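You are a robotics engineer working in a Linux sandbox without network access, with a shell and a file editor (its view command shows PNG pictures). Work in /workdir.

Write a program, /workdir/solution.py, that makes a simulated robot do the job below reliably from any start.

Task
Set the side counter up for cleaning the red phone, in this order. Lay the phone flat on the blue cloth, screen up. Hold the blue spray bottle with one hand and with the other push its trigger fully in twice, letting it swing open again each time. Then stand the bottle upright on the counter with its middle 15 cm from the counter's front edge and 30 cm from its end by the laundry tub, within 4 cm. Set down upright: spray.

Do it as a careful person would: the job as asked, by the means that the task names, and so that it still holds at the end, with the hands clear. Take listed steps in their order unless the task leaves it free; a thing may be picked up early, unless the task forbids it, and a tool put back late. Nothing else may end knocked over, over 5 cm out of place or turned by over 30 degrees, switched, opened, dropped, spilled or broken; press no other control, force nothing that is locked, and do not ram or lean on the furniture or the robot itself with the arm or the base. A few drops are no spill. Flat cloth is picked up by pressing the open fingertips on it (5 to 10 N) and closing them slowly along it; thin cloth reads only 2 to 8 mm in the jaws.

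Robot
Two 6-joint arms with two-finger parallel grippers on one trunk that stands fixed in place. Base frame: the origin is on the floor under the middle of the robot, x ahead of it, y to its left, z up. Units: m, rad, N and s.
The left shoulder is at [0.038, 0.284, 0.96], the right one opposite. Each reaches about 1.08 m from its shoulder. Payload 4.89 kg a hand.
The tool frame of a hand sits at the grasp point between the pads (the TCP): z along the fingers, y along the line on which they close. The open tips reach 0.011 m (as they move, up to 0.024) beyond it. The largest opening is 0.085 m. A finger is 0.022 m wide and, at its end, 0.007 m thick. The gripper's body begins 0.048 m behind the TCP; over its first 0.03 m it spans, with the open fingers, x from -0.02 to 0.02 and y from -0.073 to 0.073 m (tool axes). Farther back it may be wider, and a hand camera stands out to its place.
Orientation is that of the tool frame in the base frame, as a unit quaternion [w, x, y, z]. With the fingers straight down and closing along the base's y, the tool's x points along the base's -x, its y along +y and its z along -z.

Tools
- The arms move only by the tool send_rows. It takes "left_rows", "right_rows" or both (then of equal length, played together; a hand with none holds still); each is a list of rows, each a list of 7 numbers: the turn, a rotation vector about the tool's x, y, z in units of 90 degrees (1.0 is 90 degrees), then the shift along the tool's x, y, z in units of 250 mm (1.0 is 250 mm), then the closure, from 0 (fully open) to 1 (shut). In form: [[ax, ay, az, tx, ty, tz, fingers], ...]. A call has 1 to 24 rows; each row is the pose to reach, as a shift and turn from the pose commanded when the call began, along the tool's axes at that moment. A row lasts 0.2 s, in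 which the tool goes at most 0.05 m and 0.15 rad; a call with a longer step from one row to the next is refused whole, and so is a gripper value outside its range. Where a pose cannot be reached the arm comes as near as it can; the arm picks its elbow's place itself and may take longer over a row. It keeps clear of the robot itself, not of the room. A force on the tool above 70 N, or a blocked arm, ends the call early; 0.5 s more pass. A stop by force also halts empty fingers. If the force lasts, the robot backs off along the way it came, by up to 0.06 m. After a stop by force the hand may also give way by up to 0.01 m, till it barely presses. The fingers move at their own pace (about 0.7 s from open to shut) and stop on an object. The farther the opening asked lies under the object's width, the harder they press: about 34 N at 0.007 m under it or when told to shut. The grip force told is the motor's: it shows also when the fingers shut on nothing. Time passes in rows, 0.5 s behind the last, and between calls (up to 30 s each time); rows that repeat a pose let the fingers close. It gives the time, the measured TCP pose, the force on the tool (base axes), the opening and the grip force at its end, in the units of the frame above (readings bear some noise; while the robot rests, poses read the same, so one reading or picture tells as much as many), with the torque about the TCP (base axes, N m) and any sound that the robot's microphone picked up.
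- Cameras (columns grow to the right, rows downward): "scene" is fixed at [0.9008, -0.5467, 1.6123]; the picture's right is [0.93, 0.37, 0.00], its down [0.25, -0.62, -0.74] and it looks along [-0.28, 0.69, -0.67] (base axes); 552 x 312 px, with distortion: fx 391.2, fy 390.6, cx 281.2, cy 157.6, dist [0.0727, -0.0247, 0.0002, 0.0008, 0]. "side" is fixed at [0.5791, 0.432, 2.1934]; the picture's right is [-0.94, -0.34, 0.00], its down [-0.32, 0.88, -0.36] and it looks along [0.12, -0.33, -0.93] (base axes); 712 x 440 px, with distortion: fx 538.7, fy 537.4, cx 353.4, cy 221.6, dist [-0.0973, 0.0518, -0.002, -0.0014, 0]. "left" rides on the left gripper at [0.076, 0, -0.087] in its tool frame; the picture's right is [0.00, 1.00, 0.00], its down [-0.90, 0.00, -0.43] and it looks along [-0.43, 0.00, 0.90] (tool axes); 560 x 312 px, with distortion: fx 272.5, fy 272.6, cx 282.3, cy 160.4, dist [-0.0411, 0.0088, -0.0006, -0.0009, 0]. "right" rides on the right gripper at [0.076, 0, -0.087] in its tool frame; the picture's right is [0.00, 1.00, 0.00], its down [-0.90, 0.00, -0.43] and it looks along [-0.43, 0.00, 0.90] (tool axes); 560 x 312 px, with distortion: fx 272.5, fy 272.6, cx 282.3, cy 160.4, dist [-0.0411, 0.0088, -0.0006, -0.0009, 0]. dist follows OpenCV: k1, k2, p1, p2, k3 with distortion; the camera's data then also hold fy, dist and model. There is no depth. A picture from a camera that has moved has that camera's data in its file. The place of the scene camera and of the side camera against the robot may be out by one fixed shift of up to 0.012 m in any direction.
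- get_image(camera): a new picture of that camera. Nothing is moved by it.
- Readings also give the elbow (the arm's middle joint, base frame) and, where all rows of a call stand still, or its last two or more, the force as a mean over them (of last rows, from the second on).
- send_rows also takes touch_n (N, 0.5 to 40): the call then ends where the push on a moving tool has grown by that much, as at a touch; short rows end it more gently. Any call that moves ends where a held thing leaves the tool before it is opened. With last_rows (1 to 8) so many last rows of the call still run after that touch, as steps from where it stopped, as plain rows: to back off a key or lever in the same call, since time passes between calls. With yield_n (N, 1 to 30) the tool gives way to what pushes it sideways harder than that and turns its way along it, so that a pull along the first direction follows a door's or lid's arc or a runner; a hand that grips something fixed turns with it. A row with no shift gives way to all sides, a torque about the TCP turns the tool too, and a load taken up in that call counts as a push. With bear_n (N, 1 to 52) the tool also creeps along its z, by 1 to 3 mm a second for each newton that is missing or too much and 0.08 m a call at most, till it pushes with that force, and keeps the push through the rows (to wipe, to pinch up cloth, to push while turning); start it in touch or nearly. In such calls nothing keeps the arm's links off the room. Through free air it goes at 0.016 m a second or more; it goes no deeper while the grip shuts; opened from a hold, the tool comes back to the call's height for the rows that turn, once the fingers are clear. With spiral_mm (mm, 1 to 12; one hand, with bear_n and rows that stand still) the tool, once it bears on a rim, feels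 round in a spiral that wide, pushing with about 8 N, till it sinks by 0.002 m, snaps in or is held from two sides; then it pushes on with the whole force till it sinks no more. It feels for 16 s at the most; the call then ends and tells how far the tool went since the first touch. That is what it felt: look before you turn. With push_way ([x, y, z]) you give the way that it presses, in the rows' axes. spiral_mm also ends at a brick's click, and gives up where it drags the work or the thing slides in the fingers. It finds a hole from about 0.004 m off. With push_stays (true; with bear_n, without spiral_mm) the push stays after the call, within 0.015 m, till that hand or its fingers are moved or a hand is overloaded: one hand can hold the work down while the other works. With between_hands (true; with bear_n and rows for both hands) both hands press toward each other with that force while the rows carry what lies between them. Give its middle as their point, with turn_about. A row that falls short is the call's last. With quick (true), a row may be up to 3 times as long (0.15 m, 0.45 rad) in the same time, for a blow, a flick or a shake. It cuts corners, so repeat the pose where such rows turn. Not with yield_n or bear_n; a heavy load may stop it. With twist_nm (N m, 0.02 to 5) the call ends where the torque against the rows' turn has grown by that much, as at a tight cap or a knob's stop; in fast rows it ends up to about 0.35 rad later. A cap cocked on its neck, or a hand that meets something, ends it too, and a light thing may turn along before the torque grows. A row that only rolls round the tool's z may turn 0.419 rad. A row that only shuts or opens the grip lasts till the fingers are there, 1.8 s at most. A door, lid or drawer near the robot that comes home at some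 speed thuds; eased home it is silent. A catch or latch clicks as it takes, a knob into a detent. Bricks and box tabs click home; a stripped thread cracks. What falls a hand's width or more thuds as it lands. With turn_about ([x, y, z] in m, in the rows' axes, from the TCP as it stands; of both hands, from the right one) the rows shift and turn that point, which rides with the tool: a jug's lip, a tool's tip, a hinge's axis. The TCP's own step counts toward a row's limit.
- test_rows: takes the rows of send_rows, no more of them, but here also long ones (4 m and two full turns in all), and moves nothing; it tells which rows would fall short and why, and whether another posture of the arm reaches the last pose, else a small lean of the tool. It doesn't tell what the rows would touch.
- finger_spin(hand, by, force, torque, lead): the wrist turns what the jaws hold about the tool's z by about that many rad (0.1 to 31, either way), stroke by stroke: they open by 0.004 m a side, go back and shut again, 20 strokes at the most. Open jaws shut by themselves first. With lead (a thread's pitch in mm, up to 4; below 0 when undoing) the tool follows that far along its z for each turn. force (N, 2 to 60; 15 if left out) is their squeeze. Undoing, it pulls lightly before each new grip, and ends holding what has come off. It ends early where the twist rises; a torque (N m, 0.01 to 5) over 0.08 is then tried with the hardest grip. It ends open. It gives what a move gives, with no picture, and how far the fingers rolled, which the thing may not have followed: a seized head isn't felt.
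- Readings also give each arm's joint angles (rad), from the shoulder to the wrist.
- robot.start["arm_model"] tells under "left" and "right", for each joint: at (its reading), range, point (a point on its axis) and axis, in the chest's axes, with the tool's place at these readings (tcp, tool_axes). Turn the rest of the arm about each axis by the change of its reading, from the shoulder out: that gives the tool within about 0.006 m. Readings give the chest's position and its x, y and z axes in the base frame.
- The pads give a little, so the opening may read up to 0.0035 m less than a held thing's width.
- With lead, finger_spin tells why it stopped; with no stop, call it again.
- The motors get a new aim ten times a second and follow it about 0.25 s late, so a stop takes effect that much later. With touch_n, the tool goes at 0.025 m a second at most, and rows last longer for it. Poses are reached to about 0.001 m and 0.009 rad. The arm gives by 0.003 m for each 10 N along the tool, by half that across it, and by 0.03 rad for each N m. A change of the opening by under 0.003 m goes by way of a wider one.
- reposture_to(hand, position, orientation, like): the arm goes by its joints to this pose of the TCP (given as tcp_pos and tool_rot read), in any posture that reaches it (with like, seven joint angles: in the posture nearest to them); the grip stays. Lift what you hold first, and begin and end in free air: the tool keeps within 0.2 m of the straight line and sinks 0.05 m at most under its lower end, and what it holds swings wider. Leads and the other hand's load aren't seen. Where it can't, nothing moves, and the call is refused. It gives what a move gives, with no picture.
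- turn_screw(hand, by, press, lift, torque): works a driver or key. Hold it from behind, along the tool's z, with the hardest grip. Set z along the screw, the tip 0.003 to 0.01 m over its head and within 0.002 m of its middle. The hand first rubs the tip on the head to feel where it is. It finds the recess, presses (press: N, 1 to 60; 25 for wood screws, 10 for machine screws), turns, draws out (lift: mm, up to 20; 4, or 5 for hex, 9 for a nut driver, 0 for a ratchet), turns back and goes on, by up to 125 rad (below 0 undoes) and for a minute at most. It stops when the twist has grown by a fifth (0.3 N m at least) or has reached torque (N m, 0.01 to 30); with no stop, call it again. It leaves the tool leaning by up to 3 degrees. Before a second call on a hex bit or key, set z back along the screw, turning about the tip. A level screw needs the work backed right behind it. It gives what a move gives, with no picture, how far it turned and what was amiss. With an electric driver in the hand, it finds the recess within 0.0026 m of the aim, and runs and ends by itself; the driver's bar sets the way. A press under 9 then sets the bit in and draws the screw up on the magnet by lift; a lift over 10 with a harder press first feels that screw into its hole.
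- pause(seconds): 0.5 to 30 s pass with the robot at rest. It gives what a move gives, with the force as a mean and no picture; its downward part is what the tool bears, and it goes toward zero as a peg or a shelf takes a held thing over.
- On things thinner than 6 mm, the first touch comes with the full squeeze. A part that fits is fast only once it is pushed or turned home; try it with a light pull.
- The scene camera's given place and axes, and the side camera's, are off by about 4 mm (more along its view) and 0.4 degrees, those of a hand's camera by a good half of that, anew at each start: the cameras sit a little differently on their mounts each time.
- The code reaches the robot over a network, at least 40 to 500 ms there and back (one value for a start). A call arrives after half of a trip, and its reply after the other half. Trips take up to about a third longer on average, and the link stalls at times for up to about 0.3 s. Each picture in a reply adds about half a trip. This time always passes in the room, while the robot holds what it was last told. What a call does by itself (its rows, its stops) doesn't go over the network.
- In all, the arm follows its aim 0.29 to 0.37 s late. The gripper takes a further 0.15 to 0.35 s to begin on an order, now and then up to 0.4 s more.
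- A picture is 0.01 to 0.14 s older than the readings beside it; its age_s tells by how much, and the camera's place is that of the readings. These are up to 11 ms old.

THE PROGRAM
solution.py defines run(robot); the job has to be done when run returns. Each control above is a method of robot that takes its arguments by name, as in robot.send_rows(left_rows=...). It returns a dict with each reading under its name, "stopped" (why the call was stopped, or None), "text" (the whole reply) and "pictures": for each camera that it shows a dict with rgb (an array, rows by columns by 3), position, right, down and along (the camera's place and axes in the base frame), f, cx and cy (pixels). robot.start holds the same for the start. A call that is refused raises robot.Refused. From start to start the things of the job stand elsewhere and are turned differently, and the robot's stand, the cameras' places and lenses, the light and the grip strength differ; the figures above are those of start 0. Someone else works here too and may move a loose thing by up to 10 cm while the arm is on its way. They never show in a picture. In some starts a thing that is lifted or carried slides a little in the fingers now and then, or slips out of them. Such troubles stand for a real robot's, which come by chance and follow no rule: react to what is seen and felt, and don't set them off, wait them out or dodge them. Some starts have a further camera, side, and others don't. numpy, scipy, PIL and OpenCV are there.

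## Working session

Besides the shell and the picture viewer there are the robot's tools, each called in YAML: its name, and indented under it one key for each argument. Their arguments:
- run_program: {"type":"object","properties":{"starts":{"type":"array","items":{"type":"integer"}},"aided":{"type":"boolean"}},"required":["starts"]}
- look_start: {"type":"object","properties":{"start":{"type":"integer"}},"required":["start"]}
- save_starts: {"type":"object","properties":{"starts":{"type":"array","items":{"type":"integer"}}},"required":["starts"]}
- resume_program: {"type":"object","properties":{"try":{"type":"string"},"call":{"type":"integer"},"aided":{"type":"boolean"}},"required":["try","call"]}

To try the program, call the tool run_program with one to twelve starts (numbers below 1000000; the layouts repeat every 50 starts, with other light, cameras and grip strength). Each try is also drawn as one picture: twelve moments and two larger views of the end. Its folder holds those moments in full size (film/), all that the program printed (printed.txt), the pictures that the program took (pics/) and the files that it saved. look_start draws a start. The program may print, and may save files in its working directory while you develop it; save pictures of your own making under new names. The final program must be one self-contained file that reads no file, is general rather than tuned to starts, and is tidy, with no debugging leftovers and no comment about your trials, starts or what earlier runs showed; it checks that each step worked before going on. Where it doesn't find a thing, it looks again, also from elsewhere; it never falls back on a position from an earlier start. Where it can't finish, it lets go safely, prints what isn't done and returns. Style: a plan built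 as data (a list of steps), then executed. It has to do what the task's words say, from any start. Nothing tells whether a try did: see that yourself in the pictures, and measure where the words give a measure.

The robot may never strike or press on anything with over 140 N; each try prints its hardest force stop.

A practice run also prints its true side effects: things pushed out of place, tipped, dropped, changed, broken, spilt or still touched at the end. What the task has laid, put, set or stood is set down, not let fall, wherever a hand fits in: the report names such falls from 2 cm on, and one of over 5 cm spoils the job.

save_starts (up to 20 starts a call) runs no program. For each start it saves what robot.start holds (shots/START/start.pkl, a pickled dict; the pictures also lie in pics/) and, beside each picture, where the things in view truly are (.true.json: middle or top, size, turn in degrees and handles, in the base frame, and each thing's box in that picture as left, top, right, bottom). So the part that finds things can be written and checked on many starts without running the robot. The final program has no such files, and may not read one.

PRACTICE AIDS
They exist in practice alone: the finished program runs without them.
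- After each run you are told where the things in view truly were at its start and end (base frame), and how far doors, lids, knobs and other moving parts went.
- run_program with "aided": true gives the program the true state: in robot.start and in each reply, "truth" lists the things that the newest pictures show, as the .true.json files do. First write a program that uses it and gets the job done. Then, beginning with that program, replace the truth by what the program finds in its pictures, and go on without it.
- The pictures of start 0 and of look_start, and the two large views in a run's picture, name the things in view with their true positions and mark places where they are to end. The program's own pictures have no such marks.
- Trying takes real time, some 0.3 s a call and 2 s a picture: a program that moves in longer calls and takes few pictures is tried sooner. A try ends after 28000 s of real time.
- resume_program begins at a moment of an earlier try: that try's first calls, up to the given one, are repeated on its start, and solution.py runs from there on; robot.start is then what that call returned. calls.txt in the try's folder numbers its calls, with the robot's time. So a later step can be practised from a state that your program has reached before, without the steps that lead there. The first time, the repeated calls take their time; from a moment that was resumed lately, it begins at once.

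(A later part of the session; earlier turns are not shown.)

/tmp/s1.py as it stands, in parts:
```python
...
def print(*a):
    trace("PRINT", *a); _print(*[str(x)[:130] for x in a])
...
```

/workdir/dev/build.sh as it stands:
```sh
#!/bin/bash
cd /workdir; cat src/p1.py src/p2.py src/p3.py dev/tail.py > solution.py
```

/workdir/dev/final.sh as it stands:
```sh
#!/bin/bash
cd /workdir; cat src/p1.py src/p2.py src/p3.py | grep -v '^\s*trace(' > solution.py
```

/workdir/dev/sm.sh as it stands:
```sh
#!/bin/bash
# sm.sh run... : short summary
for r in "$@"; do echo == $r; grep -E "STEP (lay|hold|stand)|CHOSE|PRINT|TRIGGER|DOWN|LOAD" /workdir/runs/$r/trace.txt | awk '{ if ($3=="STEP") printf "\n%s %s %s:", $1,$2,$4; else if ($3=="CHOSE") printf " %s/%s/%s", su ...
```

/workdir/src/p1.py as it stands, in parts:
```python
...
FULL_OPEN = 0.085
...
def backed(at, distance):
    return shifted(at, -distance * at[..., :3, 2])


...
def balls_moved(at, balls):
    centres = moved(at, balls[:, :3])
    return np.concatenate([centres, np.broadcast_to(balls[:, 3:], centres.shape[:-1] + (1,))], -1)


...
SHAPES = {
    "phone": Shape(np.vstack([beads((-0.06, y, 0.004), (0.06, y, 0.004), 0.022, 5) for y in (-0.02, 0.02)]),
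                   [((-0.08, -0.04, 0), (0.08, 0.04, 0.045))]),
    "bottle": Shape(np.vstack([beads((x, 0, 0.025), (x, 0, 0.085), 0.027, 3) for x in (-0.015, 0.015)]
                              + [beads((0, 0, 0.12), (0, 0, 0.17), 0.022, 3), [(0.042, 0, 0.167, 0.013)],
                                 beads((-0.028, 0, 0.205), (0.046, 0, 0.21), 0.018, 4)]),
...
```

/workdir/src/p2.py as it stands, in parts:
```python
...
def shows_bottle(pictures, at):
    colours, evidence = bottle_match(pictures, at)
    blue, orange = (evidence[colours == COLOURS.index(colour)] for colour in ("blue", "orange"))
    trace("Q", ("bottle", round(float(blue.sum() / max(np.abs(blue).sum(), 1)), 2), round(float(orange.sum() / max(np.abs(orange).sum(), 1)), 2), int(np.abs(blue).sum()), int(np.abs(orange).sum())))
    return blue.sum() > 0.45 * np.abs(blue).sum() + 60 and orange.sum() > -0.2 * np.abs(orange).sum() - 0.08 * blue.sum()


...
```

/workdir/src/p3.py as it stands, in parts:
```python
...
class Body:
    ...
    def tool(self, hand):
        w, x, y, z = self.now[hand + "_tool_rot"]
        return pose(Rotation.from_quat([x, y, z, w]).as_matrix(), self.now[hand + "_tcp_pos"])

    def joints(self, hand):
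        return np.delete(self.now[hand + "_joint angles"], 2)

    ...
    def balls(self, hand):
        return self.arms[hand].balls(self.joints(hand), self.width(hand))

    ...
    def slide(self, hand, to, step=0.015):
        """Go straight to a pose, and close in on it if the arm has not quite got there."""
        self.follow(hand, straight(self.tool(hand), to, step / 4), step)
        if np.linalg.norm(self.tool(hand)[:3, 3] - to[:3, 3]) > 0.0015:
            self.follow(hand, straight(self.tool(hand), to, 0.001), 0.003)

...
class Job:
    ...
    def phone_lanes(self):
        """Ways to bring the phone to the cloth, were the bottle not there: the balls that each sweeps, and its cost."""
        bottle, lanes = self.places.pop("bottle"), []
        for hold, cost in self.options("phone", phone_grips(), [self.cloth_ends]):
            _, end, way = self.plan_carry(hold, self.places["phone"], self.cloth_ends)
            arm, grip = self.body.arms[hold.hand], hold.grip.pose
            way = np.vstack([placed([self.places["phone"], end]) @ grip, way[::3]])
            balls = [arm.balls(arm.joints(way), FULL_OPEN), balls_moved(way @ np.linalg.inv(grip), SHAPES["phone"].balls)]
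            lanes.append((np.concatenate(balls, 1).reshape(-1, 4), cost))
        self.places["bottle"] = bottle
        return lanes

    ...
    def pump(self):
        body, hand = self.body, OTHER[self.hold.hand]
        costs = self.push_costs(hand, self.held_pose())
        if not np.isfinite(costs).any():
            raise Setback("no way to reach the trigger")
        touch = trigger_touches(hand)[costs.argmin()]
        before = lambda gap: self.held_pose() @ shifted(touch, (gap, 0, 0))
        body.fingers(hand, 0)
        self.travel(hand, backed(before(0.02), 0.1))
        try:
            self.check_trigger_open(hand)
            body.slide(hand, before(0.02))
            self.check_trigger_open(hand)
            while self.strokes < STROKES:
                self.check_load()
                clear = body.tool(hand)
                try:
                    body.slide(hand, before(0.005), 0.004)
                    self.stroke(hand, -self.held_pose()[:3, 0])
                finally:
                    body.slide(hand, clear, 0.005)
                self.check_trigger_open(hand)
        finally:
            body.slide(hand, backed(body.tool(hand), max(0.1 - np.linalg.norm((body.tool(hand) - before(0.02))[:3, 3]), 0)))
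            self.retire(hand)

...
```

```bash
cd /workdir && python - <<'E'
import re
def sub(path, old, new):
    s = open(path).read(); assert s.count(old) == 1, (path, old, s.count(old)); open(path, "w").write(s.replace(old, new))
sub("src/p2.py", """    return blue.sum() > 0.45 * np.abs(blue).sum() + 60 and orange.sum() > -0.2 * np.abs(orange).sum() - 0.08 * blue.sum()
""", """    return blue.sum() > 0.45 * np.abs(blue).sum() + 60 \\
        and orange.sum() > -0.2 * np.abs(orange).sum() - 0.08 * blue.sum()
""")
sub("src/p3.py", """            balls = [arm.balls(arm.joints(way), FULL_OPEN), balls_moved(way @ np.linalg.inv(grip), SHAPES["phone"].balls)]
            lanes.append((np.concatenate(balls, 1).reshape(-1, 4), cost))
""", """            load = balls_moved(way @ np.linalg.inv(grip), SHAPES["phone"].balls)
            lanes.append((np.concatenate([arm.balls(arm.joints(way), FULL_OPEN), load], 1).reshape(-1, 4), cost))
""")
sub("src/p3.py", """            body.slide(hand, backed(body.tool(hand), max(0.1 - np.linalg.norm((body.tool(hand) - before(0.02))[:3, 3]), 0)))
""", """            away = np.linalg.norm((body.tool(hand) - before(0.02))[:3, 3])
            body.slide(hand, backed(body.tool(hand), max(0.1 - away, 0)))
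""")
E
dev/build.sh; sh dev/sm.sh 013_start56; cat runs/013_start56/printed.txt | tail
```

```text
== 013_start56

start [0.7394, 0.2049, 1.1024] 0.0329 42.3 [0.2, 0.3, -4.8]  ([0.752, 0.216, 1.036], 0)
feel [0.7393, 0.2052, 1.0967] 0.0329 0.1 [0.5, 0.1, -1.2] stopped in row 7 (right hand): the force on the tool changed ([0.752, 0.216, 1.008], 0)
pause [0.7392, 0.2053, 1.0983] 0.0239 42.3 [0.6, 0.6, 2.8]  ([0.752, 0.216, 1.008], 0)
feel [0.7392, 0.2051, 1.0983] 0.0239 43.1 [-0.3, 0.8, 1.2] stopped in row 4 (right hand): the force on the tool changed ([0.752, 0.216, 1.008], 0)
pause [0.7393, 0.2054, 1.0984] 0.0239 42.3 [0.0, 1.0, 0.0]  ([0.752, 0.216, 1.008], 0)grep: /workdir/runs/013_start56/trace.txt: No such file or directory
```

run_program:
  starts: [19,56,52,61]
  aided: true

```text
start 19: the program ran to its end; ended at 412 s after 231 calls; force stops 0; side effects: none; picture: runs/014_start19/film.png
truly, at the start (base frame, m): red phone middle [0.909, -0.024, 0.9], turned -163.0 degrees; screen cloth middle [0.722, -0.216, 0.897]; alcohol spray middle [0.895, 0.199, 1.008], turned 71.0 degrees; alcohol spray trigger middle [0.885, 0.17, 1.076], turned to -0.0 degrees (shut 0.0, open 20.0); side counter top [0.78, 0.08, 0.896], turned 0.0 degrees; measuring jug middle [0.805, 0.37, 0.968], turned 90.0 degrees; antistatic brush middle [0.7, -0.47, 0.903], turned 20.0 degrees
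truly, at the end (base frame, m): red phone middle [0.721, -0.217, 0.901], turned -158.0 degrees; screen cloth middle [0.722, -0.216, 0.896]; alcohol spray middle [0.751, 0.16, 1.008], turned 119.0 degrees; alcohol spray trigger middle [0.766, 0.133, 1.076], turned to -0.0 degrees (shut 0.0, open 20.0); side counter top [0.78, 0.08, 0.896], turned 0.0 degrees
truly, parts that move: alcohol spray trigger turns from 0 (shut) to 20 (open) degrees: -0 at the start, -0 to 20 on the way, -0 at the end; third third parts cabinet drawer slides from 0 (shut) to 125 (open) mm: 0 at the start, 0 to 0 on the way, 0 at the end; bottom third parts cabinet drawer slides from 0 (shut) to 125 (open) mm: 0 at the start, 0 to 0 on the way, 0 at the end; third right parts cabinet drawer slides from 0 (shut) to 125 (open) mm: 0 at the start, 0 to 0 on the way, 0 at the end; second third parts cabinet drawer slides from 0 (shut) to 125 (open) mm: 0 at the start, 0 to 0 on the way, 0 at the end; bottom right parts cabinet drawer slides from 0 (shut) to 125 (open) mm: 0 at the start, 0 to 0 on the way, 0 at the end; third second parts cabinet drawer slides from 0 (shut) to 125 (open) mm: 0 at the start, 0 to 0 on the way, 0 at the end; second right parts cabinet drawer slides from 0 (shut) to 125 (open) mm: 0 at the start, 0 to 0 on the way, 0 at the end
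hold the bottle: no clear way to carry the bottle
The job is done.

start 56: the program ran to its end; ended at 485 s after 264 calls; force stops 0; side effects: none; picture: runs/014_start56/film.png
truly, at the start (base frame, m): red phone middle [0.759, 0.086, 0.9], turned -22.0 degrees; screen cloth middle [0.722, -0.166, 0.897]; alcohol spray middle [0.891, 0.04, 1.008], turned -134.0 degrees; alcohol spray trigger middle [0.912, 0.062, 1.076], turned to -0.0 degrees (shut 0.0, open 20.0); side counter top [0.78, 0.13, 0.896], turned 0.0 degrees; antistatic brush middle [0.7, -0.42, 0.903], turned 20.0 degrees
truly, at the end (base frame, m): red phone middle [0.719, -0.167, 0.901], turned 6.0 degrees; screen cloth middle [0.722, -0.166, 0.896]; alcohol spray middle [0.751, 0.209, 1.008], turned -132.0 degrees; alcohol spray trigger middle [0.771, 0.232, 1.076], turned to -0.0 degrees (shut 0.0, open 20.0); side counter top [0.78, 0.13, 0.896], turned 0.0 degrees
truly, parts that move: alcohol spray trigger turns from 0 (shut) to 20 (open) degrees: -0 at the start, -0 to 20 on the way, -0 at the end; supply cupboard drawer slides from 0 (shut) to 475 (open) mm: 0 at the start, 0 to 0 on the way, 0 at the end; third third parts cabinet drawer slides from 0 (shut) to 125 (open) mm: 0 at the start, 0 to 0 on the way, 0 at the end; third second parts cabinet drawer slides from 0 (shut) to 125 (open) mm: 0 at the start, 0 to 0 on the way, 0 at the end; bottom third parts cabinet drawer slides from 0 (shut) to 125 (open) mm: 0 at the start, 0 to 0 on the way, 0 at the end; second third parts cabinet drawer slides from 0 (shut) to 125 (open) mm: 0 at the start, 0 to 0 on the way, 0 at the end; bottom second parts cabinet drawer slides from 0 (shut) to 125 (open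) mm: 0 at the start, 0 to 0 on the way, 0 at the end; second second parts cabinet drawer slides from 0 (shut) to 125 (open) mm: 0 at the start, 0 to 0 on the way, 0 at the end
hold the bottle: stopped in row 6 (right hand): the force on the tool changed by as much as was asked; the commanded pose now lies
stand the bottle in its place: stopped in row 5 (right hand): the force on the tool changed by as much as was asked; the commanded
stand the bottle in its place: the bottle is not properly between the fingers
The job is done.

start 52: the program ran to its end; ended at 352 s after 207 calls; force stops 0; side effects: none; picture: runs/014_start52/film.png
truly, at the start (base frame, m): red phone middle [0.722, 0.13, 0.9], turned -175.0 degrees; screen cloth middle [0.722, -0.116, 0.897]; alcohol spray middle [0.888, 0.26, 1.008], turned 166.0 degrees; alcohol spray trigger middle [0.918, 0.252, 1.076], turned to -0.0 degrees (shut 0.0, open 20.0); side counter top [0.78, 0.18, 0.896], turned 0.0 degrees
truly, at the end (base frame, m): red phone middle [0.719, -0.116, 0.901], turned -174.0 degrees; screen cloth middle [0.722, -0.116, 0.896]; alcohol spray middle [0.758, 0.258, 1.008], turned 148.0 degrees; alcohol spray trigger middle [0.784, 0.241, 1.076], turned to -0.0 degrees (shut 0.0, open 20.0); side counter top [0.78, 0.18, 0.896], turned 0.0 degrees
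truly, parts that move: alcohol spray trigger turns from 0 (shut) to 20 (open) degrees: -0 at the start, -0 to 20 on the way, -0 at the end; supply cupboard drawer slides from 0 (shut) to 475 (open) mm: 0 at the start, 0 to 0 on the way, 0 at the end; third third parts cabinet drawer slides from 0 (shut) to 125 (open) mm: 0 at the start, 0 to 0 on the way, 0 at the end; bottom third parts cabinet drawer slides from 0 (shut) to 125 (open) mm: 0 at the start, 0 to 0 on the way, 0 at the end; third second parts cabinet drawer slides from 0 (shut) to 125 (open) mm: 0 at the start, 0 to 0 on the way, 0 at the end; second third parts cabinet drawer slides from 0 (shut) to 125 (open) mm: 0 at the start, 0 to 0 on the way, 0 at the end; bottom second parts cabinet drawer slides from 0 (shut) to 125 (open) mm: 0 at the start, 0 to 0 on the way, 0 at the end; second second parts cabinet drawer slides from 0 (shut) to 125 (open) mm: 0 at the start, 0 to 0 on the way, 0 at the end
lay the phone on the cloth: the phone is not where it was
lay the phone on the cloth: stopped in row 7 (left hand): the held thing left the tool; the commanded pose is now the measured one
The job is done.

start 61: the program ran to its end; ended at 255 s after 154 calls; force stops 0; side effects: none; picture: runs/014_start61/film.png
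truly, at the start (base frame, m): red phone middle [0.781, 0.021, 0.9], turned 43.0 degrees; screen cloth middle [0.722, -0.216, 0.897]; alcohol spray middle [0.94, -0.084, 1.008], turned 147.0 degrees; alcohol spray trigger middle [0.966, -0.101, 1.076], turned to -0.0 degrees (shut 0.0, open 20.0); side counter top [0.78, 0.08, 0.896], turned 0.0 degrees; measuring jug middle [0.837, 0.37, 0.968], turned 90.0 degrees; antistatic brush middle [0.7, -0.47, 0.903], turned 20.0 degrees
truly, at the end (base frame, m): red phone middle [0.722, -0.217, 0.901], turned 36.0 degrees; screen cloth middle [0.722, -0.217, 0.896]; alcohol spray middle [0.756, 0.155, 1.008], turned 149.0 degrees; alcohol spray trigger middle [0.782, 0.139, 1.076], turned to -0.0 degrees (shut 0.0, open 20.0); side counter top [0.78, 0.08, 0.896], turned 0.0 degrees
truly, parts that move: alcohol spray trigger turns from 0 (shut) to 20 (open) degrees: -0 at the start, -0 to 20 on the way, -0 at the end; supply cupboard drawer slides from 0 (shut) to 475 (open) mm: 0 at the start, 0 to 0 on the way, 0 at the end; third third parts cabinet drawer slides from 0 (shut) to 125 (open) mm: 0 at the start, 0 to 0 on the way, 0 at the end; bottom third parts cabinet drawer slides from 0 (shut) to 125 (open) mm: 0 at the start, 0 to 0 on the way, 0 at the end; second third parts cabinet drawer slides from 0 (shut) to 125 (open) mm: 0 at the start, 0 to 0 on the way, 0 at the end; third second parts cabinet drawer slides from 0 (shut) to 125 (open) mm: 0 at the start, 0 to 0 on the way, 0 at the end; third right parts cabinet drawer slides from 0 (shut) to 125 (open) mm: 0 at the start, 0 to 0 on the way, 0 at the end; bottom second parts cabinet drawer slides from 0 (shut) to 125 (open) mm: 0 at the start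, 0 to 0 on the way, 0 at the end
The job is done.
```

```bash
cd /workdir && bash dev/sm.sh 014_start19 014_start56 014_start52 014_start61; cat dev/tr.sh; grep -n -E "PRINT|STEP|SIGHT|LOAD|DOWN" runs/014_start56/trace.txt | cut -c1-220
```

```text
== 014_start19

12.5 #5 lay: p/l/3.25 L0.7 L0.7 DT1
88.6 #15 hold: b/r/2.54 L4.6 [122.1 #20 PRINT hold the bottle: no clear way to carry the bottle] DT0
158.2 #28 hold: b/r/3.04 L5.5 L5.1 DT-0
238.4 #39 hold: b/l/0.46 L5.0 L6.6 L5.9 T20.0 L5.4 T20.0
379.4 #50 stand: L6.0 DT-0 [411.7 #56 PRINT The job is done.]
== 014_start56

13.7 #5 lay: p/l/0.77 L1.9 L1.6 DT1
90.2 #15 hold: b/r/0.26 L6.0 [127.9 #20 PRINT hold the bottle: stopped in row 6 (right hand): the force on the tool changed by as much as was asked; the command] DT1
155.4 #28 hold: b/r/0.18 L4.6 L5.4 L5.1 T20.0 L4.5 T20.0
298.0 #39 stand: [300.2 #39 PRINT stand the bottle in its place: stopped in row 5 (right hand): the force on the tool changed by as much as was aske] DT5
333.4 #47 stand: b/r/0.14 L1.2 [379.3 #52 PRINT stand the bottle in its place: the bottle is not properly between the fingers] DT2
407.6 #60 stand: b/r/0.15 L5.2 L5.3 DT2 [484.3 #71 PRINT The job is done.]
== 014_start52

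13.9 #5 lay: p/l/0.32 [28.4 #7 PRINT lay the phone on the cloth: the phone is not where it was]
50.3 #13 lay: p/l/0.38 L2.4 [80.7 #17 PRINT lay the phone on the cloth: stopped in row 7 (left hand): the held thing left the tool; the commanded pose is now t]
104.2 #23 lay: p/l/0.34 L0.5 L1.1 DT4
177.2 #33 hold: b/l/0.3 L5.3 L5.6 L5.2 T20.0 L5.6 T20.0
317.1 #44 stand: L4.9 DT2 [351.4 #50 PRINT The job is done.]
== 014_start61

12.4 #5 lay: p/r/0.37 L2.3 L1.6 DT6
83.2 #15 hold: b/l/0.38 L6.1 L6.2 L5.1 T20.0 L5.1 T20.0
216.4 #26 stand: L4.7 DT3 [254.2 #32 PRINT The job is done.]
#!/bin/bash
# tr.sh run from to : trace between times, without the chatter
awk -v a=${2:-0} -v b=${3:-99999} '$1>=a && $1<=b' /workdir/runs/$1/trace.txt | awk '{ if ($3=="GRIP") { if (last!=$4) print; last=$4 } else print }' | grep -v ' Q ' | cut -c1-${4:-230}
1:0.0 #-1 STEP look the counter over, hands clear
13:13.7 #5 STEP lay the phone on the cloth
25:46.2 #9 LOAD 1.9
32:64.2 #9 LOAD 1.6
36:71.0 #11 DOWN True 0.0009033081277123323 stopped in row 19 (left hand): the force on the tool changed by as much as was asked; the commanded pose now lies on the row's line, as far along as the tool got
37:74.6 #11 STEP look the counter over, hands clear
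43:90.2 #15 STEP hold the bottle
61:122.9 #20 LOAD 6.0
64:127.9 #20 PRINT hold the bottle: stopped in row 6 (right hand): the force on the tool changed by as much as was asked; the commanded pose now lies on the row's line, as far along as the tool got
66:130.2 #22 SIGHT [0.814 0.044 0.896 0.843 0.006] tilt 0.5 | T [0.811 0.041 0.897 0.785 0.   ]
67:134.4 #22 DOWN True 0.0008205527949695091 None
73:138.8 #24 STEP look the counter over, hands clear
79:155.4 #28 STEP hold the bottle
97:188.0 #33 LOAD 4.6000000000000005
100:191.4 #33 LOAD 5.4
102:191.4 #33 STEP push the trigger fully in twice
104:197.1 #34 SIGHT [ 0.798  0.047  0.926  0.821 -0.004] tilt 0.2 | T [0.798 0.044 0.926 0.803 0.   ]
107:201.6 #35 SIGHT [ 0.797  0.048  0.926  0.829 -0.004] tilt 0.6 | T [0.798 0.044 0.926 0.803 0.   ]
109:204.4 #35 LOAD 5.1000000000000005
127:245.2 #37 SIGHT [ 0.797  0.049  0.926  0.84  -0.004] tilt 0.7 | T [0.798 0.044 0.926 0.803 0.   ]
129:248.1 #37 LOAD 4.5
147:288.9 #39 SIGHT [ 0.797  0.05   0.925  0.854 -0.004] tilt 0.8 | T [0.797 0.044 0.926 0.803 0.   ]
149:298.0 #39 STEP stand the bottle in its place
150:300.2 #39 PRINT stand the bottle in its place: stopped in row 5 (right hand): the force on the tool changed by as much as was asked; the commanded pose now lies on the row's line, as far along as the tool got
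152:302.5 #41 SIGHT [ 0.799  0.076  0.899  0.884 -0.009] tilt 3.1 | T [0.792 0.07  0.897 0.785 0.   ]
153:308.5 #41 DOWN True 0.004542494419881193 None
159:315.2 #43 STEP look the counter over, hands clear
165:333.4 #47 STEP stand the bottle in its place
183:379.3 #52 LOAD 1.2000000000000002
185:379.3 #52 PRINT stand the bottle in its place: the bottle is not properly between the fingers
187:381.6 #54 SIGHT [ 0.791  0.074  0.898  0.824 -0.001] tilt 1.2 | T [0.787 0.07  0.896 0.803 0.   ]
188:386.2 #54 DOWN True 0.0021586700022421246 None
194:390.6 #56 STEP look the counter over, hands clear
200:407.6 #60 STEP stand the bottle in its place
218:445.9 #65 LOAD 5.199999999999999
223:456.2 #65 LOAD 5.3
226:456.2 #67 SIGHT [ 0.747  0.205  0.923  0.844 -0.003] tilt 1.1 | T [0.744 0.201 0.922 0.838 0.   ]
227:464.7 #67 DOWN True 0.0015851091534564432 stopped in row 16 (right hand): the force on the tool changed by as much as was asked; the commanded pose now lies on the row's line, as far along as the tool got
228:469.3 #67 STEP look the counter over, hands clear
234:484.3 #71 PRINT The job is done.
```

View /workdir/runs/014_start56/film.png

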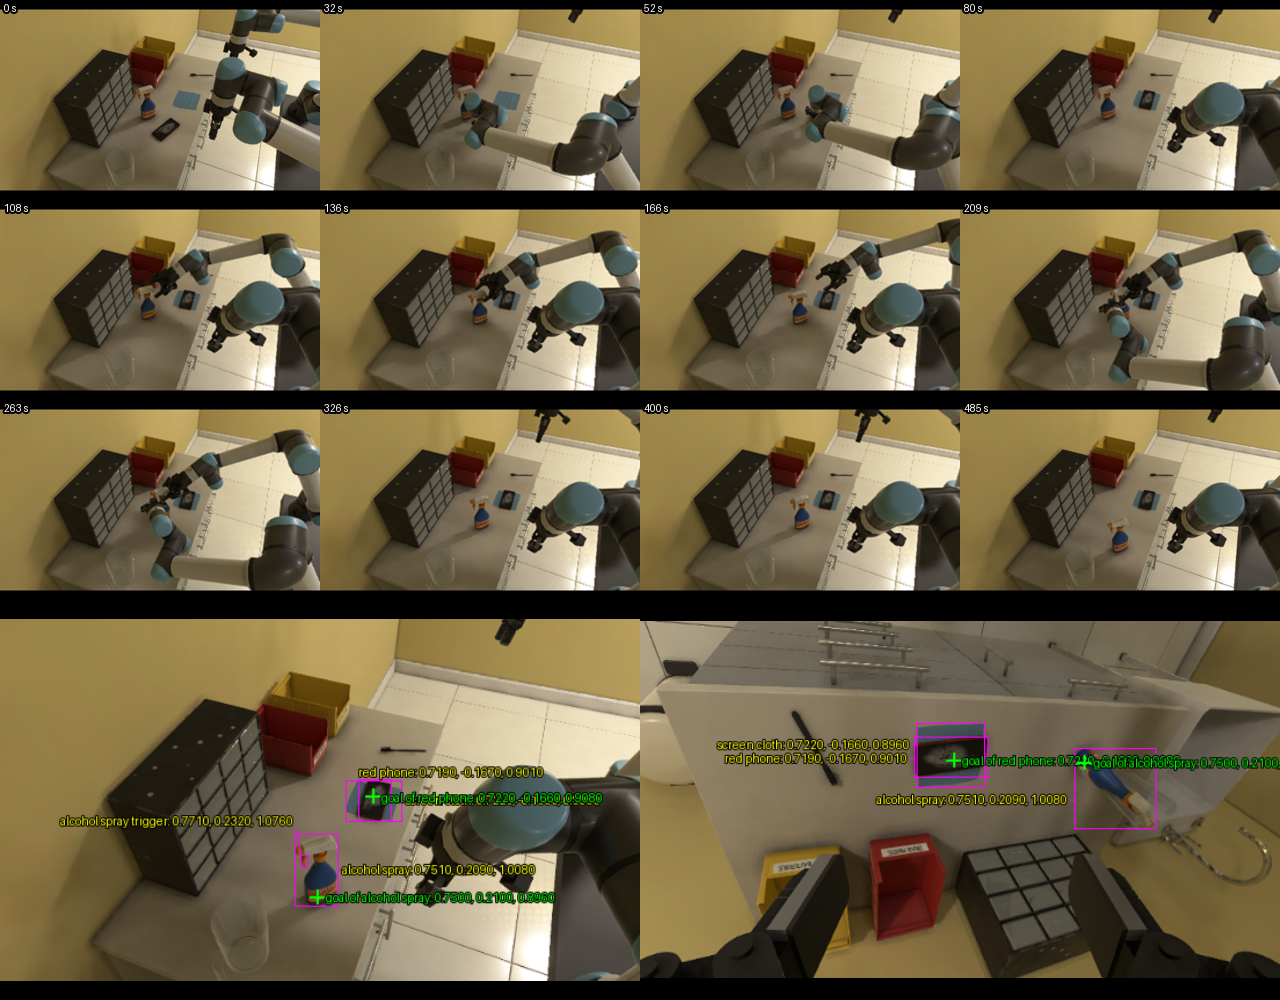

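run_program:
  starts: [53,54,55,58,59,62,63,64]
  aided: true

```text
start 53: the program ran to its end; ended at 336 s after 195 calls; force stops 0; side effects: none; picture: runs/015_start53/film.png
truly, at the start (base frame, m): red phone middle [0.817, 0.191, 0.9], turned -136.0 degrees; screen cloth middle [0.722, -0.166, 0.897]; alcohol spray middle [0.729, -0.032, 1.008], turned 66.0 degrees; alcohol spray trigger middle [0.716, -0.06, 1.076], turned to -0.0 degrees (shut 0.0, open 20.0); side counter top [0.78, 0.13, 0.896], turned 0.0 degrees; antistatic brush middle [0.7, -0.42, 0.903], turned 20.0 degrees; measuring jug middle [0.825, 0.42, 0.968], turned 90.0 degrees
truly, at the end (base frame, m): red phone middle [0.722, -0.166, 0.901], turned -129.0 degrees; screen cloth middle [0.722, -0.166, 0.896]; alcohol spray middle [0.757, 0.211, 1.008], turned 147.0 degrees; alcohol spray trigger middle [0.782, 0.194, 1.076], turned to -0.0 degrees (shut 0.0, open 20.0); side counter top [0.78, 0.13, 0.896], turned 0.0 degrees
truly, parts that move: alcohol spray trigger turns from 0 (shut) to 20 (open) degrees: -0 at the start, -0 to 20 on the way, -0 at the end; top third parts cabinet drawer slides from 0 (shut) to 125 (open) mm: 0 at the start, 0 to 0 on the way, 0 at the end; second third parts cabinet drawer slides from 0 (shut) to 125 (open) mm: 0 at the start, 0 to 0 on the way, 0 at the end; top second parts cabinet drawer slides from 0 (shut) to 125 (open) mm: 0 at the start, 0 to 0 on the way, 0 at the end; top right parts cabinet drawer slides from 0 (shut) to 125 (open) mm: 0 at the start, 0 to 0 on the way, 0 at the end; second second parts cabinet drawer slides from 0 (shut) to 125 (open) mm: 0 at the start, 0 to 0 on the way, 0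 at the end; second right parts cabinet drawer slides from 0 (shut) to 125 (open) mm: 0 at the start, 0 to 0 on the way, 0 at the end; third third parts cabinet drawer slides from 0 (shut) to 125 (open) mm: 0 at the start, 0 to 0 on the way, 0 at the end
The job is done.

start 54: the program ran to its end; ended at 334 s after 190 calls; force stops 0; side effects: none; picture: runs/015_start54/film.png
truly, at the start (base frame, m): red phone middle [0.669, 0.092, 0.9], turned -20.0 degrees; screen cloth middle [0.722, -0.116, 0.897]; alcohol spray middle [0.909, 0.073, 1.008], turned -52.0 degrees; alcohol spray trigger middle [0.89, 0.097, 1.076], turned to -0.0 degrees (shut 0.0, open 20.0); side counter top [0.78, 0.18, 0.896], turned 0.0 degrees; measuring jug middle [0.72, 0.47, 0.968], turned 90.0 degrees; antistatic brush middle [0.7, -0.37, 0.903], turned 20.0 degrees
truly, at the end (base frame, m): red phone middle [0.722, -0.117, 0.901], turned -24.0 degrees; screen cloth middle [0.722, -0.116, 0.896]; alcohol spray middle [0.755, 0.266, 1.008], turned -102.0 degrees; alcohol spray trigger middle [0.761, 0.296, 1.076], turned to -0.0 degrees (shut 0.0, open 20.0); side counter top [0.78, 0.18, 0.896], turned 0.0 degrees
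truly, parts that move: alcohol spray trigger turns from 0 (shut) to 20 (open) degrees: -0 at the start, -0 to 20 on the way, -0 at the end; supply cupboard drawer slides from 0 (shut) to 475 (open) mm: 0 at the start, 0 to 0 on the way, 0 at the end; top stock unit drawer slides from 0 (shut) to 475 (open) mm: 0 at the start, 0 to 0 on the way, 0 at the end; third third parts cabinet drawer slides from 0 (shut) to 125 (open) mm: 0 at the start, 0 to 0 on the way, 0 at the end; third right parts cabinet drawer slides from 0 (shut) to 125 (open) mm: 0 at the start, 0 to 0 on the way, 0 at the end; bottom third parts cabinet drawer slides from 0 (shut) to 125 (open) mm: 0 at the start, 0 to 0 on the way, 0 at the end; second third parts cabinet drawer slides from 0 (shut) to 125 (open) mm: 0 at the start, 0 to 0 on the way, 0 at the end; bottom right parts cabinet drawer slides from 0 (shut) to 125 (open) mm: 0 at the start, 0 to 0 on the way, 0 at the end
The job is done.

start 55: the program ran to its end; ended at 342 s after 200 calls; force stops 0; side effects: none; picture: runs/015_start55/film.png
truly, at the start (base frame, m): red phone middle [0.886, 0.116, 0.9], turned 90.0 degrees; screen cloth middle [0.722, -0.166, 0.897]; alcohol spray middle [0.99, 0.012, 1.008], turned 90.0 degrees; alcohol spray trigger middle [0.99, -0.019, 1.076], turned to -0.0 degrees (shut 0.0, open 20.0); side counter top [0.78, 0.13, 0.896], turned 0.0 degrees; antistatic brush middle [0.7, -0.42, 0.903], turned 20.0 degrees; measuring jug middle [0.93, 0.42, 0.968], turned 90.0 degrees; supply cupboard drawer middle [0.826, 0.252, 0.78], slid to 0.0 (shut 0.0, open 0.475)
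truly, at the end (base frame, m): red phone middle [0.722, -0.163, 0.901], turned 81.0 degrees; screen cloth middle [0.722, -0.166, 0.897]; alcohol spray middle [0.753, 0.21, 1.008], turned 147.0 degrees; alcohol spray trigger middle [0.778, 0.194, 1.076], turned to -0.0 degrees (shut 0.0, open 20.0); side counter top [0.78, 0.13, 0.896], turned 0.0 degrees
truly, parts that move: alcohol spray trigger turns from 0 (shut) to 20 (open) degrees: -0 at the start, -0 to 20 on the way, -0 at the end; supply cupboard drawer slides from 0 (shut) to 475 (open) mm: 0 at the start, 0 to 0 on the way, 0 at the end; third third parts cabinet drawer slides from 0 (shut) to 125 (open) mm: 0 at the start, 0 to 0 on the way, 0 at the end; third second parts cabinet drawer slides from 0 (shut) to 125 (open) mm: 0 at the start, 0 to 0 on the way, 0 at the end; bottom third parts cabinet drawer slides from 0 (shut) to 125 (open) mm: 0 at the start, 0 to 0 on the way, 0 at the end; bottom second parts cabinet drawer slides from 0 (shut) to 125 (open) mm: 0 at the start, 0 to 0 on the way, 0 at the end; second third parts cabinet drawer slides from 0 (shut) to 125 (open) mm: 0 at the start, 0 to 0 on the way, 0 at the end; second second parts cabinet drawer slides from 0 (shut) to 125 (open) mm: 0 at the start, 0 to 0 on the way, 0 at the end
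The job is done.

start 58: the program ran to its end; ended at 261 s after 162 calls; force stops 0; side effects: none; picture: runs/015_start58/film.png
truly, at the start (base frame, m): red phone middle [0.705, 0.115, 0.9], turned -28.0 degrees; screen cloth middle [0.722, -0.166, 0.897]; alcohol spray middle [0.831, -0.01, 1.008], turned -109.0 degrees; alcohol spray trigger middle [0.841, 0.019, 1.076], turned to -0.0 degrees (shut 0.0, open 20.0); side counter top [0.78, 0.13, 0.896], turned 0.0 degrees; antistatic brush middle [0.7, -0.42, 0.903], turned 20.0 degrees
truly, at the end (base frame, m): red phone middle [0.719, -0.169, 0.901], turned -23.0 degrees; screen cloth middle [0.722, -0.166, 0.896]; alcohol spray middle [0.752, 0.209, 1.008], turned -103.0 degrees; alcohol spray trigger middle [0.758, 0.239, 1.076], turned to -0.0 degrees (shut 0.0, open 20.0); side counter top [0.78, 0.13, 0.896], turned 0.0 degrees
truly, parts that move: alcohol spray trigger turns from 0 (shut) to 20 (open) degrees: -0 at the start, -0 to 20 on the way, -0 at the end; supply cupboard drawer slides from 0 (shut) to 475 (open) mm: 0 at the start, 0 to 0 on the way, 0 at the end; third third parts cabinet drawer slides from 0 (shut) to 125 (open) mm: 0 at the start, 0 to 0 on the way, 0 at the end; third second parts cabinet drawer slides from 0 (shut) to 125 (open) mm: 0 at the start, 0 to 0 on the way, 0 at the end; bottom third parts cabinet drawer slides from 0 (shut) to 125 (open) mm: 0 at the start, 0 to 0 on the way, 0 at the end; second third parts cabinet drawer slides from 0 (shut) to 125 (open) mm: 0 at the start, 0 to 0 on the way, 0 at the end; bottom second parts cabinet drawer slides from 0 (shut) to 125 (open) mm: 0 at the start, 0 to 0 on the way, 0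 at the end; second second parts cabinet drawer slides from 0 (shut) to 125 (open) mm: 0 at the start, 0 to 0 on the way, 0 at the end
The job is done.

start 59: the program ran to its end; ended at 274 s after 164 calls; force stops 0; side effects: none; picture: runs/015_start59/film.png
truly, at the start (base frame, m): red phone middle [0.682, 0.091, 0.9], turned 51.0 degrees; screen cloth middle [0.722, -0.166, 0.897]; alcohol spray middle [0.946, 0.06, 1.008], turned -155.0 degrees; alcohol spray trigger middle [0.973, 0.073, 1.076], turned to -0.0 degrees (shut 0.0, open 20.0); side counter top [0.78, 0.13, 0.896], turned 0.0 degrees; antistatic brush middle [0.7, -0.42, 0.903], turned 20.0 degrees
truly, at the end (base frame, m): red phone middle [0.72, -0.166, 0.901], turned 51.0 degrees; screen cloth middle [0.722, -0.166, 0.896]; alcohol spray middle [0.755, 0.208, 1.008], turned -151.0 degrees; alcohol spray trigger middle [0.781, 0.224, 1.076], turned to -0.0 degrees (shut 0.0, open 20.0); side counter top [0.78, 0.13, 0.896], turned 0.0 degrees
truly, parts that move: alcohol spray trigger turns from 0 (shut) to 20 (open) degrees: -0 at the start, -0 to 20 on the way, -0 at the end; supply cupboard drawer slides from 0 (shut) to 475 (open) mm: 0 at the start, 0 to 0 on the way, 0 at the end; third third parts cabinet drawer slides from 0 (shut) to 125 (open) mm: 0 at the start, 0 to 0 on the way, 0 at the end; bottom third parts cabinet drawer slides from 0 (shut) to 125 (open) mm: 0 at the start, 0 to 0 on the way, 0 at the end; third second parts cabinet drawer slides from 0 (shut) to 125 (open) mm: 0 at the start, 0 to 0 on the way, 0 at the end; second third parts cabinet drawer slides from 0 (shut) to 125 (open) mm: 0 at the start, 0 to 0 on the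 way, 0 at the end; bottom second parts cabinet drawer slides from 0 (shut) to 125 (open) mm: 0 at the start, 0 to 0 on the way, 0 at the end; second second parts cabinet drawer slides from 0 (shut) to 125 (open) mm: 0 at the start, 0 to 0 on the way, 0 at the end
The job is done.

start 62: the program ran to its end; ended at 276 s after 176 calls; force stops 0; side effects: none; picture: runs/015_start62/film.png
truly, at the start (base frame, m): red phone middle [0.72, 0.112, 0.9], turned -162.0 degrees; screen cloth middle [0.722, -0.166, 0.897]; alcohol spray middle [0.852, 0.043, 1.008], turned 170.0 degrees; alcohol spray trigger middle [0.883, 0.037, 1.076], turned to -0.0 degrees (shut 0.0, open 20.0); side counter top [0.78, 0.13, 0.896], turned 0.0 degrees; antistatic brush middle [0.7, -0.42, 0.903], turned 20.0 degrees
truly, at the end (base frame, m): red phone middle [0.718, -0.165, 0.901], turned -174.0 degrees; screen cloth middle [0.722, -0.166, 0.896]; alcohol spray middle [0.756, 0.21, 1.008], turned 149.0 degrees; alcohol spray trigger middle [0.782, 0.194, 1.076], turned to -0.0 degrees (shut 0.0, open 20.0); side counter top [0.78, 0.13, 0.896], turned 0.0 degrees
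truly, parts that move: alcohol spray trigger turns from 0 (shut) to 20 (open) degrees: -0 at the start, -0 to 20 on the way, -0 at the end; supply cupboard drawer slides from 0 (shut) to 475 (open) mm: 0 at the start, 0 to 0 on the way, 0 at the end; third second parts cabinet drawer slides from 0 (shut) to 125 (open) mm: 0 at the start, 0 to 0 on the way, 0 at the end; third third parts cabinet drawer slides from 0 (shut) to 125 (open) mm: 0 at the start, 0 to 0 on the way, 0 at the end; bottom second parts cabinet drawer slides from 0 (shut) to 125 (open) mm: 0 at the start, 0 to 0 on the way, 0 at the end; second second parts cabinet drawer slides from 0 (shut) to 125 (open) mm: 0 at the start, 0 to 0 on the way, 0 at the end; bottom third parts cabinet drawer slides from 0 (shut) to 125 (open) mm: 0 at the start, 0 to 0 on the way, 0 at the end; second third parts cabinet drawer slides from 0 (shut) to 125 (open) mm: 0 at the start, 0 to 0 on the way, 0 at the end
lay the phone on the cloth: the phone is not where it was
The job is done.

start 63: the program ran to its end; ended at 335 s after 196 calls; force stops 0; side effects: none; picture: runs/015_start63/film.png
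truly, at the start (base frame, m): red phone middle [0.795, 0.159, 0.9], turned -145.0 degrees; screen cloth middle [0.722, -0.166, 0.897]; alcohol spray middle [0.845, -0.05, 1.008], turned -65.0 degrees; alcohol spray trigger middle [0.833, -0.022, 1.076], turned to -0.0 degrees (shut 0.0, open 20.0); side counter top [0.78, 0.13, 0.896], turned 0.0 degrees; antistatic brush middle [0.7, -0.42, 0.903], turned 20.0 degrees
truly, at the end (base frame, m): red phone middle [0.718, -0.167, 0.901], turned -143.0 degrees; screen cloth middle [0.722, -0.166, 0.896]; alcohol spray middle [0.753, 0.206, 1.008], turned -108.0 degrees; alcohol spray trigger middle [0.762, 0.235, 1.076], turned to -0.0 degrees (shut 0.0, open 20.0); side counter top [0.78, 0.13, 0.896], turned 0.0 degrees
truly, parts that move: alcohol spray trigger turns from 0 (shut) to 20 (open) degrees: -0 at the start, -0 to 20 on the way, -0 at the end; supply cupboard drawer slides from 0 (shut) to 475 (open) mm: 0 at the start, 0 to 0 on the way, 0 at the end; third second parts cabinet drawer slides from 0 (shut) to 125 (open) mm: 0 at the start, 0 to 0 on the way, 0 at the end; second second parts cabinet drawer slides from 0 (shut) to 125 (open) mm: 0 at the start, 0 to 0 on the way, 0 at the end; bottom second parts cabinet drawer slides from 0 (shut) to 125 (open) mm: 0 at the start, 0 to 0 on the way, 0 at the end; third left parts cabinet drawer slides from 0 (shut) to 125 (open) mm: 0 at the start, 0 to 0 on the way, 0 at the end; third third parts cabinet drawer slides from 0 (shut) to 125 (open) mm: 0 at the start, 0 to 0 on the way, 0 at the end; second left parts cabinet drawer slides from 0 (shut) to 125 (open) mm: 0 at the start, 0 to 0 on the way, 0 at the end
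The job is done.

start 64: the program ran to its end; ended at 258 s after 156 calls; force stops 0; side effects: none; picture: runs/015_start64/film.png
truly, at the start (base frame, m): red phone middle [0.689, 0.211, 0.9], turned 48.0 degrees; screen cloth middle [0.722, -0.116, 0.897]; alcohol spray middle [0.84, -0.009, 1.008], turned 101.0 degrees; alcohol spray trigger middle [0.846, -0.039, 1.076], turned to -0.0 degrees (shut 0.0, open 20.0); side counter top [0.78, 0.18, 0.896], turned 0.0 degrees
truly, at the end (base frame, m): red phone middle [0.721, -0.117, 0.901], turned 51.0 degrees; screen cloth middle [0.722, -0.116, 0.896]; alcohol spray middle [0.754, 0.261, 1.008], turned 118.0 degrees; alcohol spray trigger middle [0.768, 0.234, 1.076], turned to -0.0 degrees (shut 0.0, open 20.0); side counter top [0.78, 0.18, 0.896], turned 0.0 degrees
truly, parts that move: alcohol spray trigger turns from 0 (shut) to 20 (open) degrees: -0 at the start, -0 to 20 on the way, -0 at the end; supply cupboard drawer slides from 0 (shut) to 475 (open) mm: 0 at the start, 0 to 0 on the way, 0 at the end; third second parts cabinet drawer slides from 0 (shut) to 125 (open) mm: 0 at the start, 0 to 0 on the way, 0 at the end; bottom second parts cabinet drawer slides from 0 (shut) to 125 (open) mm: 0 at the start, 0 to 0 on the way, 0 at the end; second second parts cabinet drawer slides from 0 (shut) to 125 (open) mm: 0 at the start, 0 to 0 on the way, 0 at the end; third third parts cabinet drawer slides from 0 (shut) to 125 (open) mm: 0 at the start, 0 to 0 on the way, 0 at the end; third left parts cabinet drawer slides from 0 (shut) to 125 (open) mm: 0 at the start, 0 to 0 on the way, 0 at the end; bottom third parts cabinet drawer slides from 0 (shut) to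 125 (open) mm: 0 at the start, 0 to 0 on the way, 0 at the end
The job is done.
```

```bash
cd /workdir && bash dev/sm.sh 015_start53 015_start54 015_start55 015_start58 015_start59 015_start62 015_start63 015_start64 | cut -c1-200; grep -h ' Q ' runs/01[45]_*/trace.txt | python -c "
import sys,re,collections
d=collections.defaultdict(list)
for l in sys.stdin:
    t=eval(l[l.index('('):]); d[t[0]].append(t[1:])
import numpy as np
for k,v in d.items():
    v=np.array(v); print(k,len(v)); print(np.percentile(v,[0,1,5,25,50],axis=0).round(2).T)
"
```

```text
== 015_start53

11.8 #5 lay: p/l/0.52 p/l/0.62 p/l/0.73 p/l/0.87 p/l/0.89 p/l/0.96 b/l/1.72 L5.8 L5.1 DT4
102.2 #16 lay: p/l/0.52 L2.6 L2.2 DT1
173.6 #26 hold: b/l/0.5 L5.0 L4.8 L6.6 T20.0 L6.0 T20.0
302.0 #37 stand: L5.6 DT4 [335.9 #43 PRINT The job is done.]
== 015_start54

12.8 #5 lay: p/r/0.23 L2.2 L1.8 DT1
88.0 #15 hold: b/l/1.11 L4.6 L5.6 DT2
163.0 #26 hold: b/r/0.21 L5.2 L5.9 L5.7 T20.0 L5.5 T20.0
295.0 #37 stand: L6.5 DT2 [333.8 #43 PRINT The job is done.]
== 015_start55

12.7 #5 lay: p/l/0.54 L1.3 L2.0 DT1
96.2 #15 hold: b/l/5.19 L5.2 L4.8 DT0
171.5 #26 hold: b/l/0.43 L4.7 L4.8 L5.4 T20.0 L4.8 T20.0
304.1 #37 stand: L5.4 DT1 [341.2 #43 PRINT The job is done.]
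== 015_start58

12.5 #5 lay: p/r/0.33 L2.6 L2.1 DT5
92.2 #15 hold: b/r/0.27 L5.7 L6.7 L6.0 T20.0 L5.8 T20.0
223.5 #26 stand: L5.9 DT5 [260.3 #32 PRINT The job is done.]
== 015_start59

13.0 #5 lay: p/r/0.26 L1.6 L1.6 DT5
90.7 #15 hold: b/r/0.34 L4.3 L5.0 L4.8 T20.0 L6.1 T20.0
235.2 #26 stand: L4.9 DT1 [274.0 #32 PRINT The job is done.]
== 015_start62

11.5 #5 lay: p/l/0.44 [29.7 #7 PRINT lay the phone on the cloth: the phone is not where it was]
49.9 #13 lay: p/r/0.37 L1.6 L3.1 DT1
119.4 #23 hold: b/l/0.28 L4.9 L4.7 L5.0 T20.0 L4.8 T20.0
241.6 #34 stand: L4.3 DT3 [276.2 #40 PRINT The job is done.]
== 015_start63

12.9 #5 lay: p/l/0.47 L1.6 L1.3 DT1
95.6 #15 hold: b/l/1.0 L5.1 L5.6 DT1
161.7 #26 hold: b/r/0.3 L6.3 L6.3 L5.3 T20.0 L6.1 T20.0
295.4 #37 stand: L5.4 DT2 [334.2 #43 PRINT The job is done.]
== 015_start64

12.8 #5 lay: p/l/0.38 L1.7 L2.2 DT1
90.8 #15 hold: b/l/0.44 L6.2 L5.2 L6.1 T20.0 L5.9 T20.0
221.8 #26 stand: L4.1 DT0 [257.6 #32 PRINT The job is done.]
cloth 139
[[0.68 0.71 0.78 0.86 0.9 ]
 [0.44 0.5  0.56 0.63 0.87]]
bottle 389
[[-3.0000e-02  6.9000e-01  8.7000e-01  9.2000e-01  9.7000e-01]
 [-8.5000e-01 -3.8000e-01  6.2000e-01  8.6000e-01  9.2000e-01]
 [ 1.0600e+02  3.1192e+02  2.3122e+03  3.2090e+03  6.2740e+03]
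 [ 1.1400e+02  2.8928e+02  8.4220e+02  2.0350e+03  3.7610e+03]]
phone 111
[[-0.7   0.17  0.65  0.85  0.89]
 [ 0.6   0.62  0.68  0.82  0.9 ]]
```

```bash
cd /workdir && dev/final.sh && python -m py_compile solution.py && awk 'length > 120' solution.py | wc -l; grep -n -E "trace|pickle|truth|open\(" solution.py; python -m pyflakes solution.py 2>&1 | head; wc -l solution.py; python - <<'E'
import ast,re
src=open('/workdir/solution.py').read()
t=ast.parse(src)
names=set()
for n in ast.walk(t):
    if isinstance(n,(ast.FunctionDef,ast.ClassDef)): names.add(n.name)
for n in t.body:
    if isinstance(n,ast.Assign):
        for x in ast.walk(n.targets[0]):
            if isinstance(x,ast.Name): names.add(x.id)
    if isinstance(n,(ast.Import,ast.ImportFrom)):
        for a in n.names: names.add(a.asname or a.name)
print("used once:",[n for n in names if len(re.findall(r'\b'+n+r'\b',src))<2])
E
```

```text
0
1259:    def check_trigger_open(self, hand):
1344:            self.check_trigger_open(hand)
1346:            self.check_trigger_open(hand)
1355:                self.check_trigger_open(hand)
python3.13: No module named pyflakes
1425 solution.py
used once: ['run']
```

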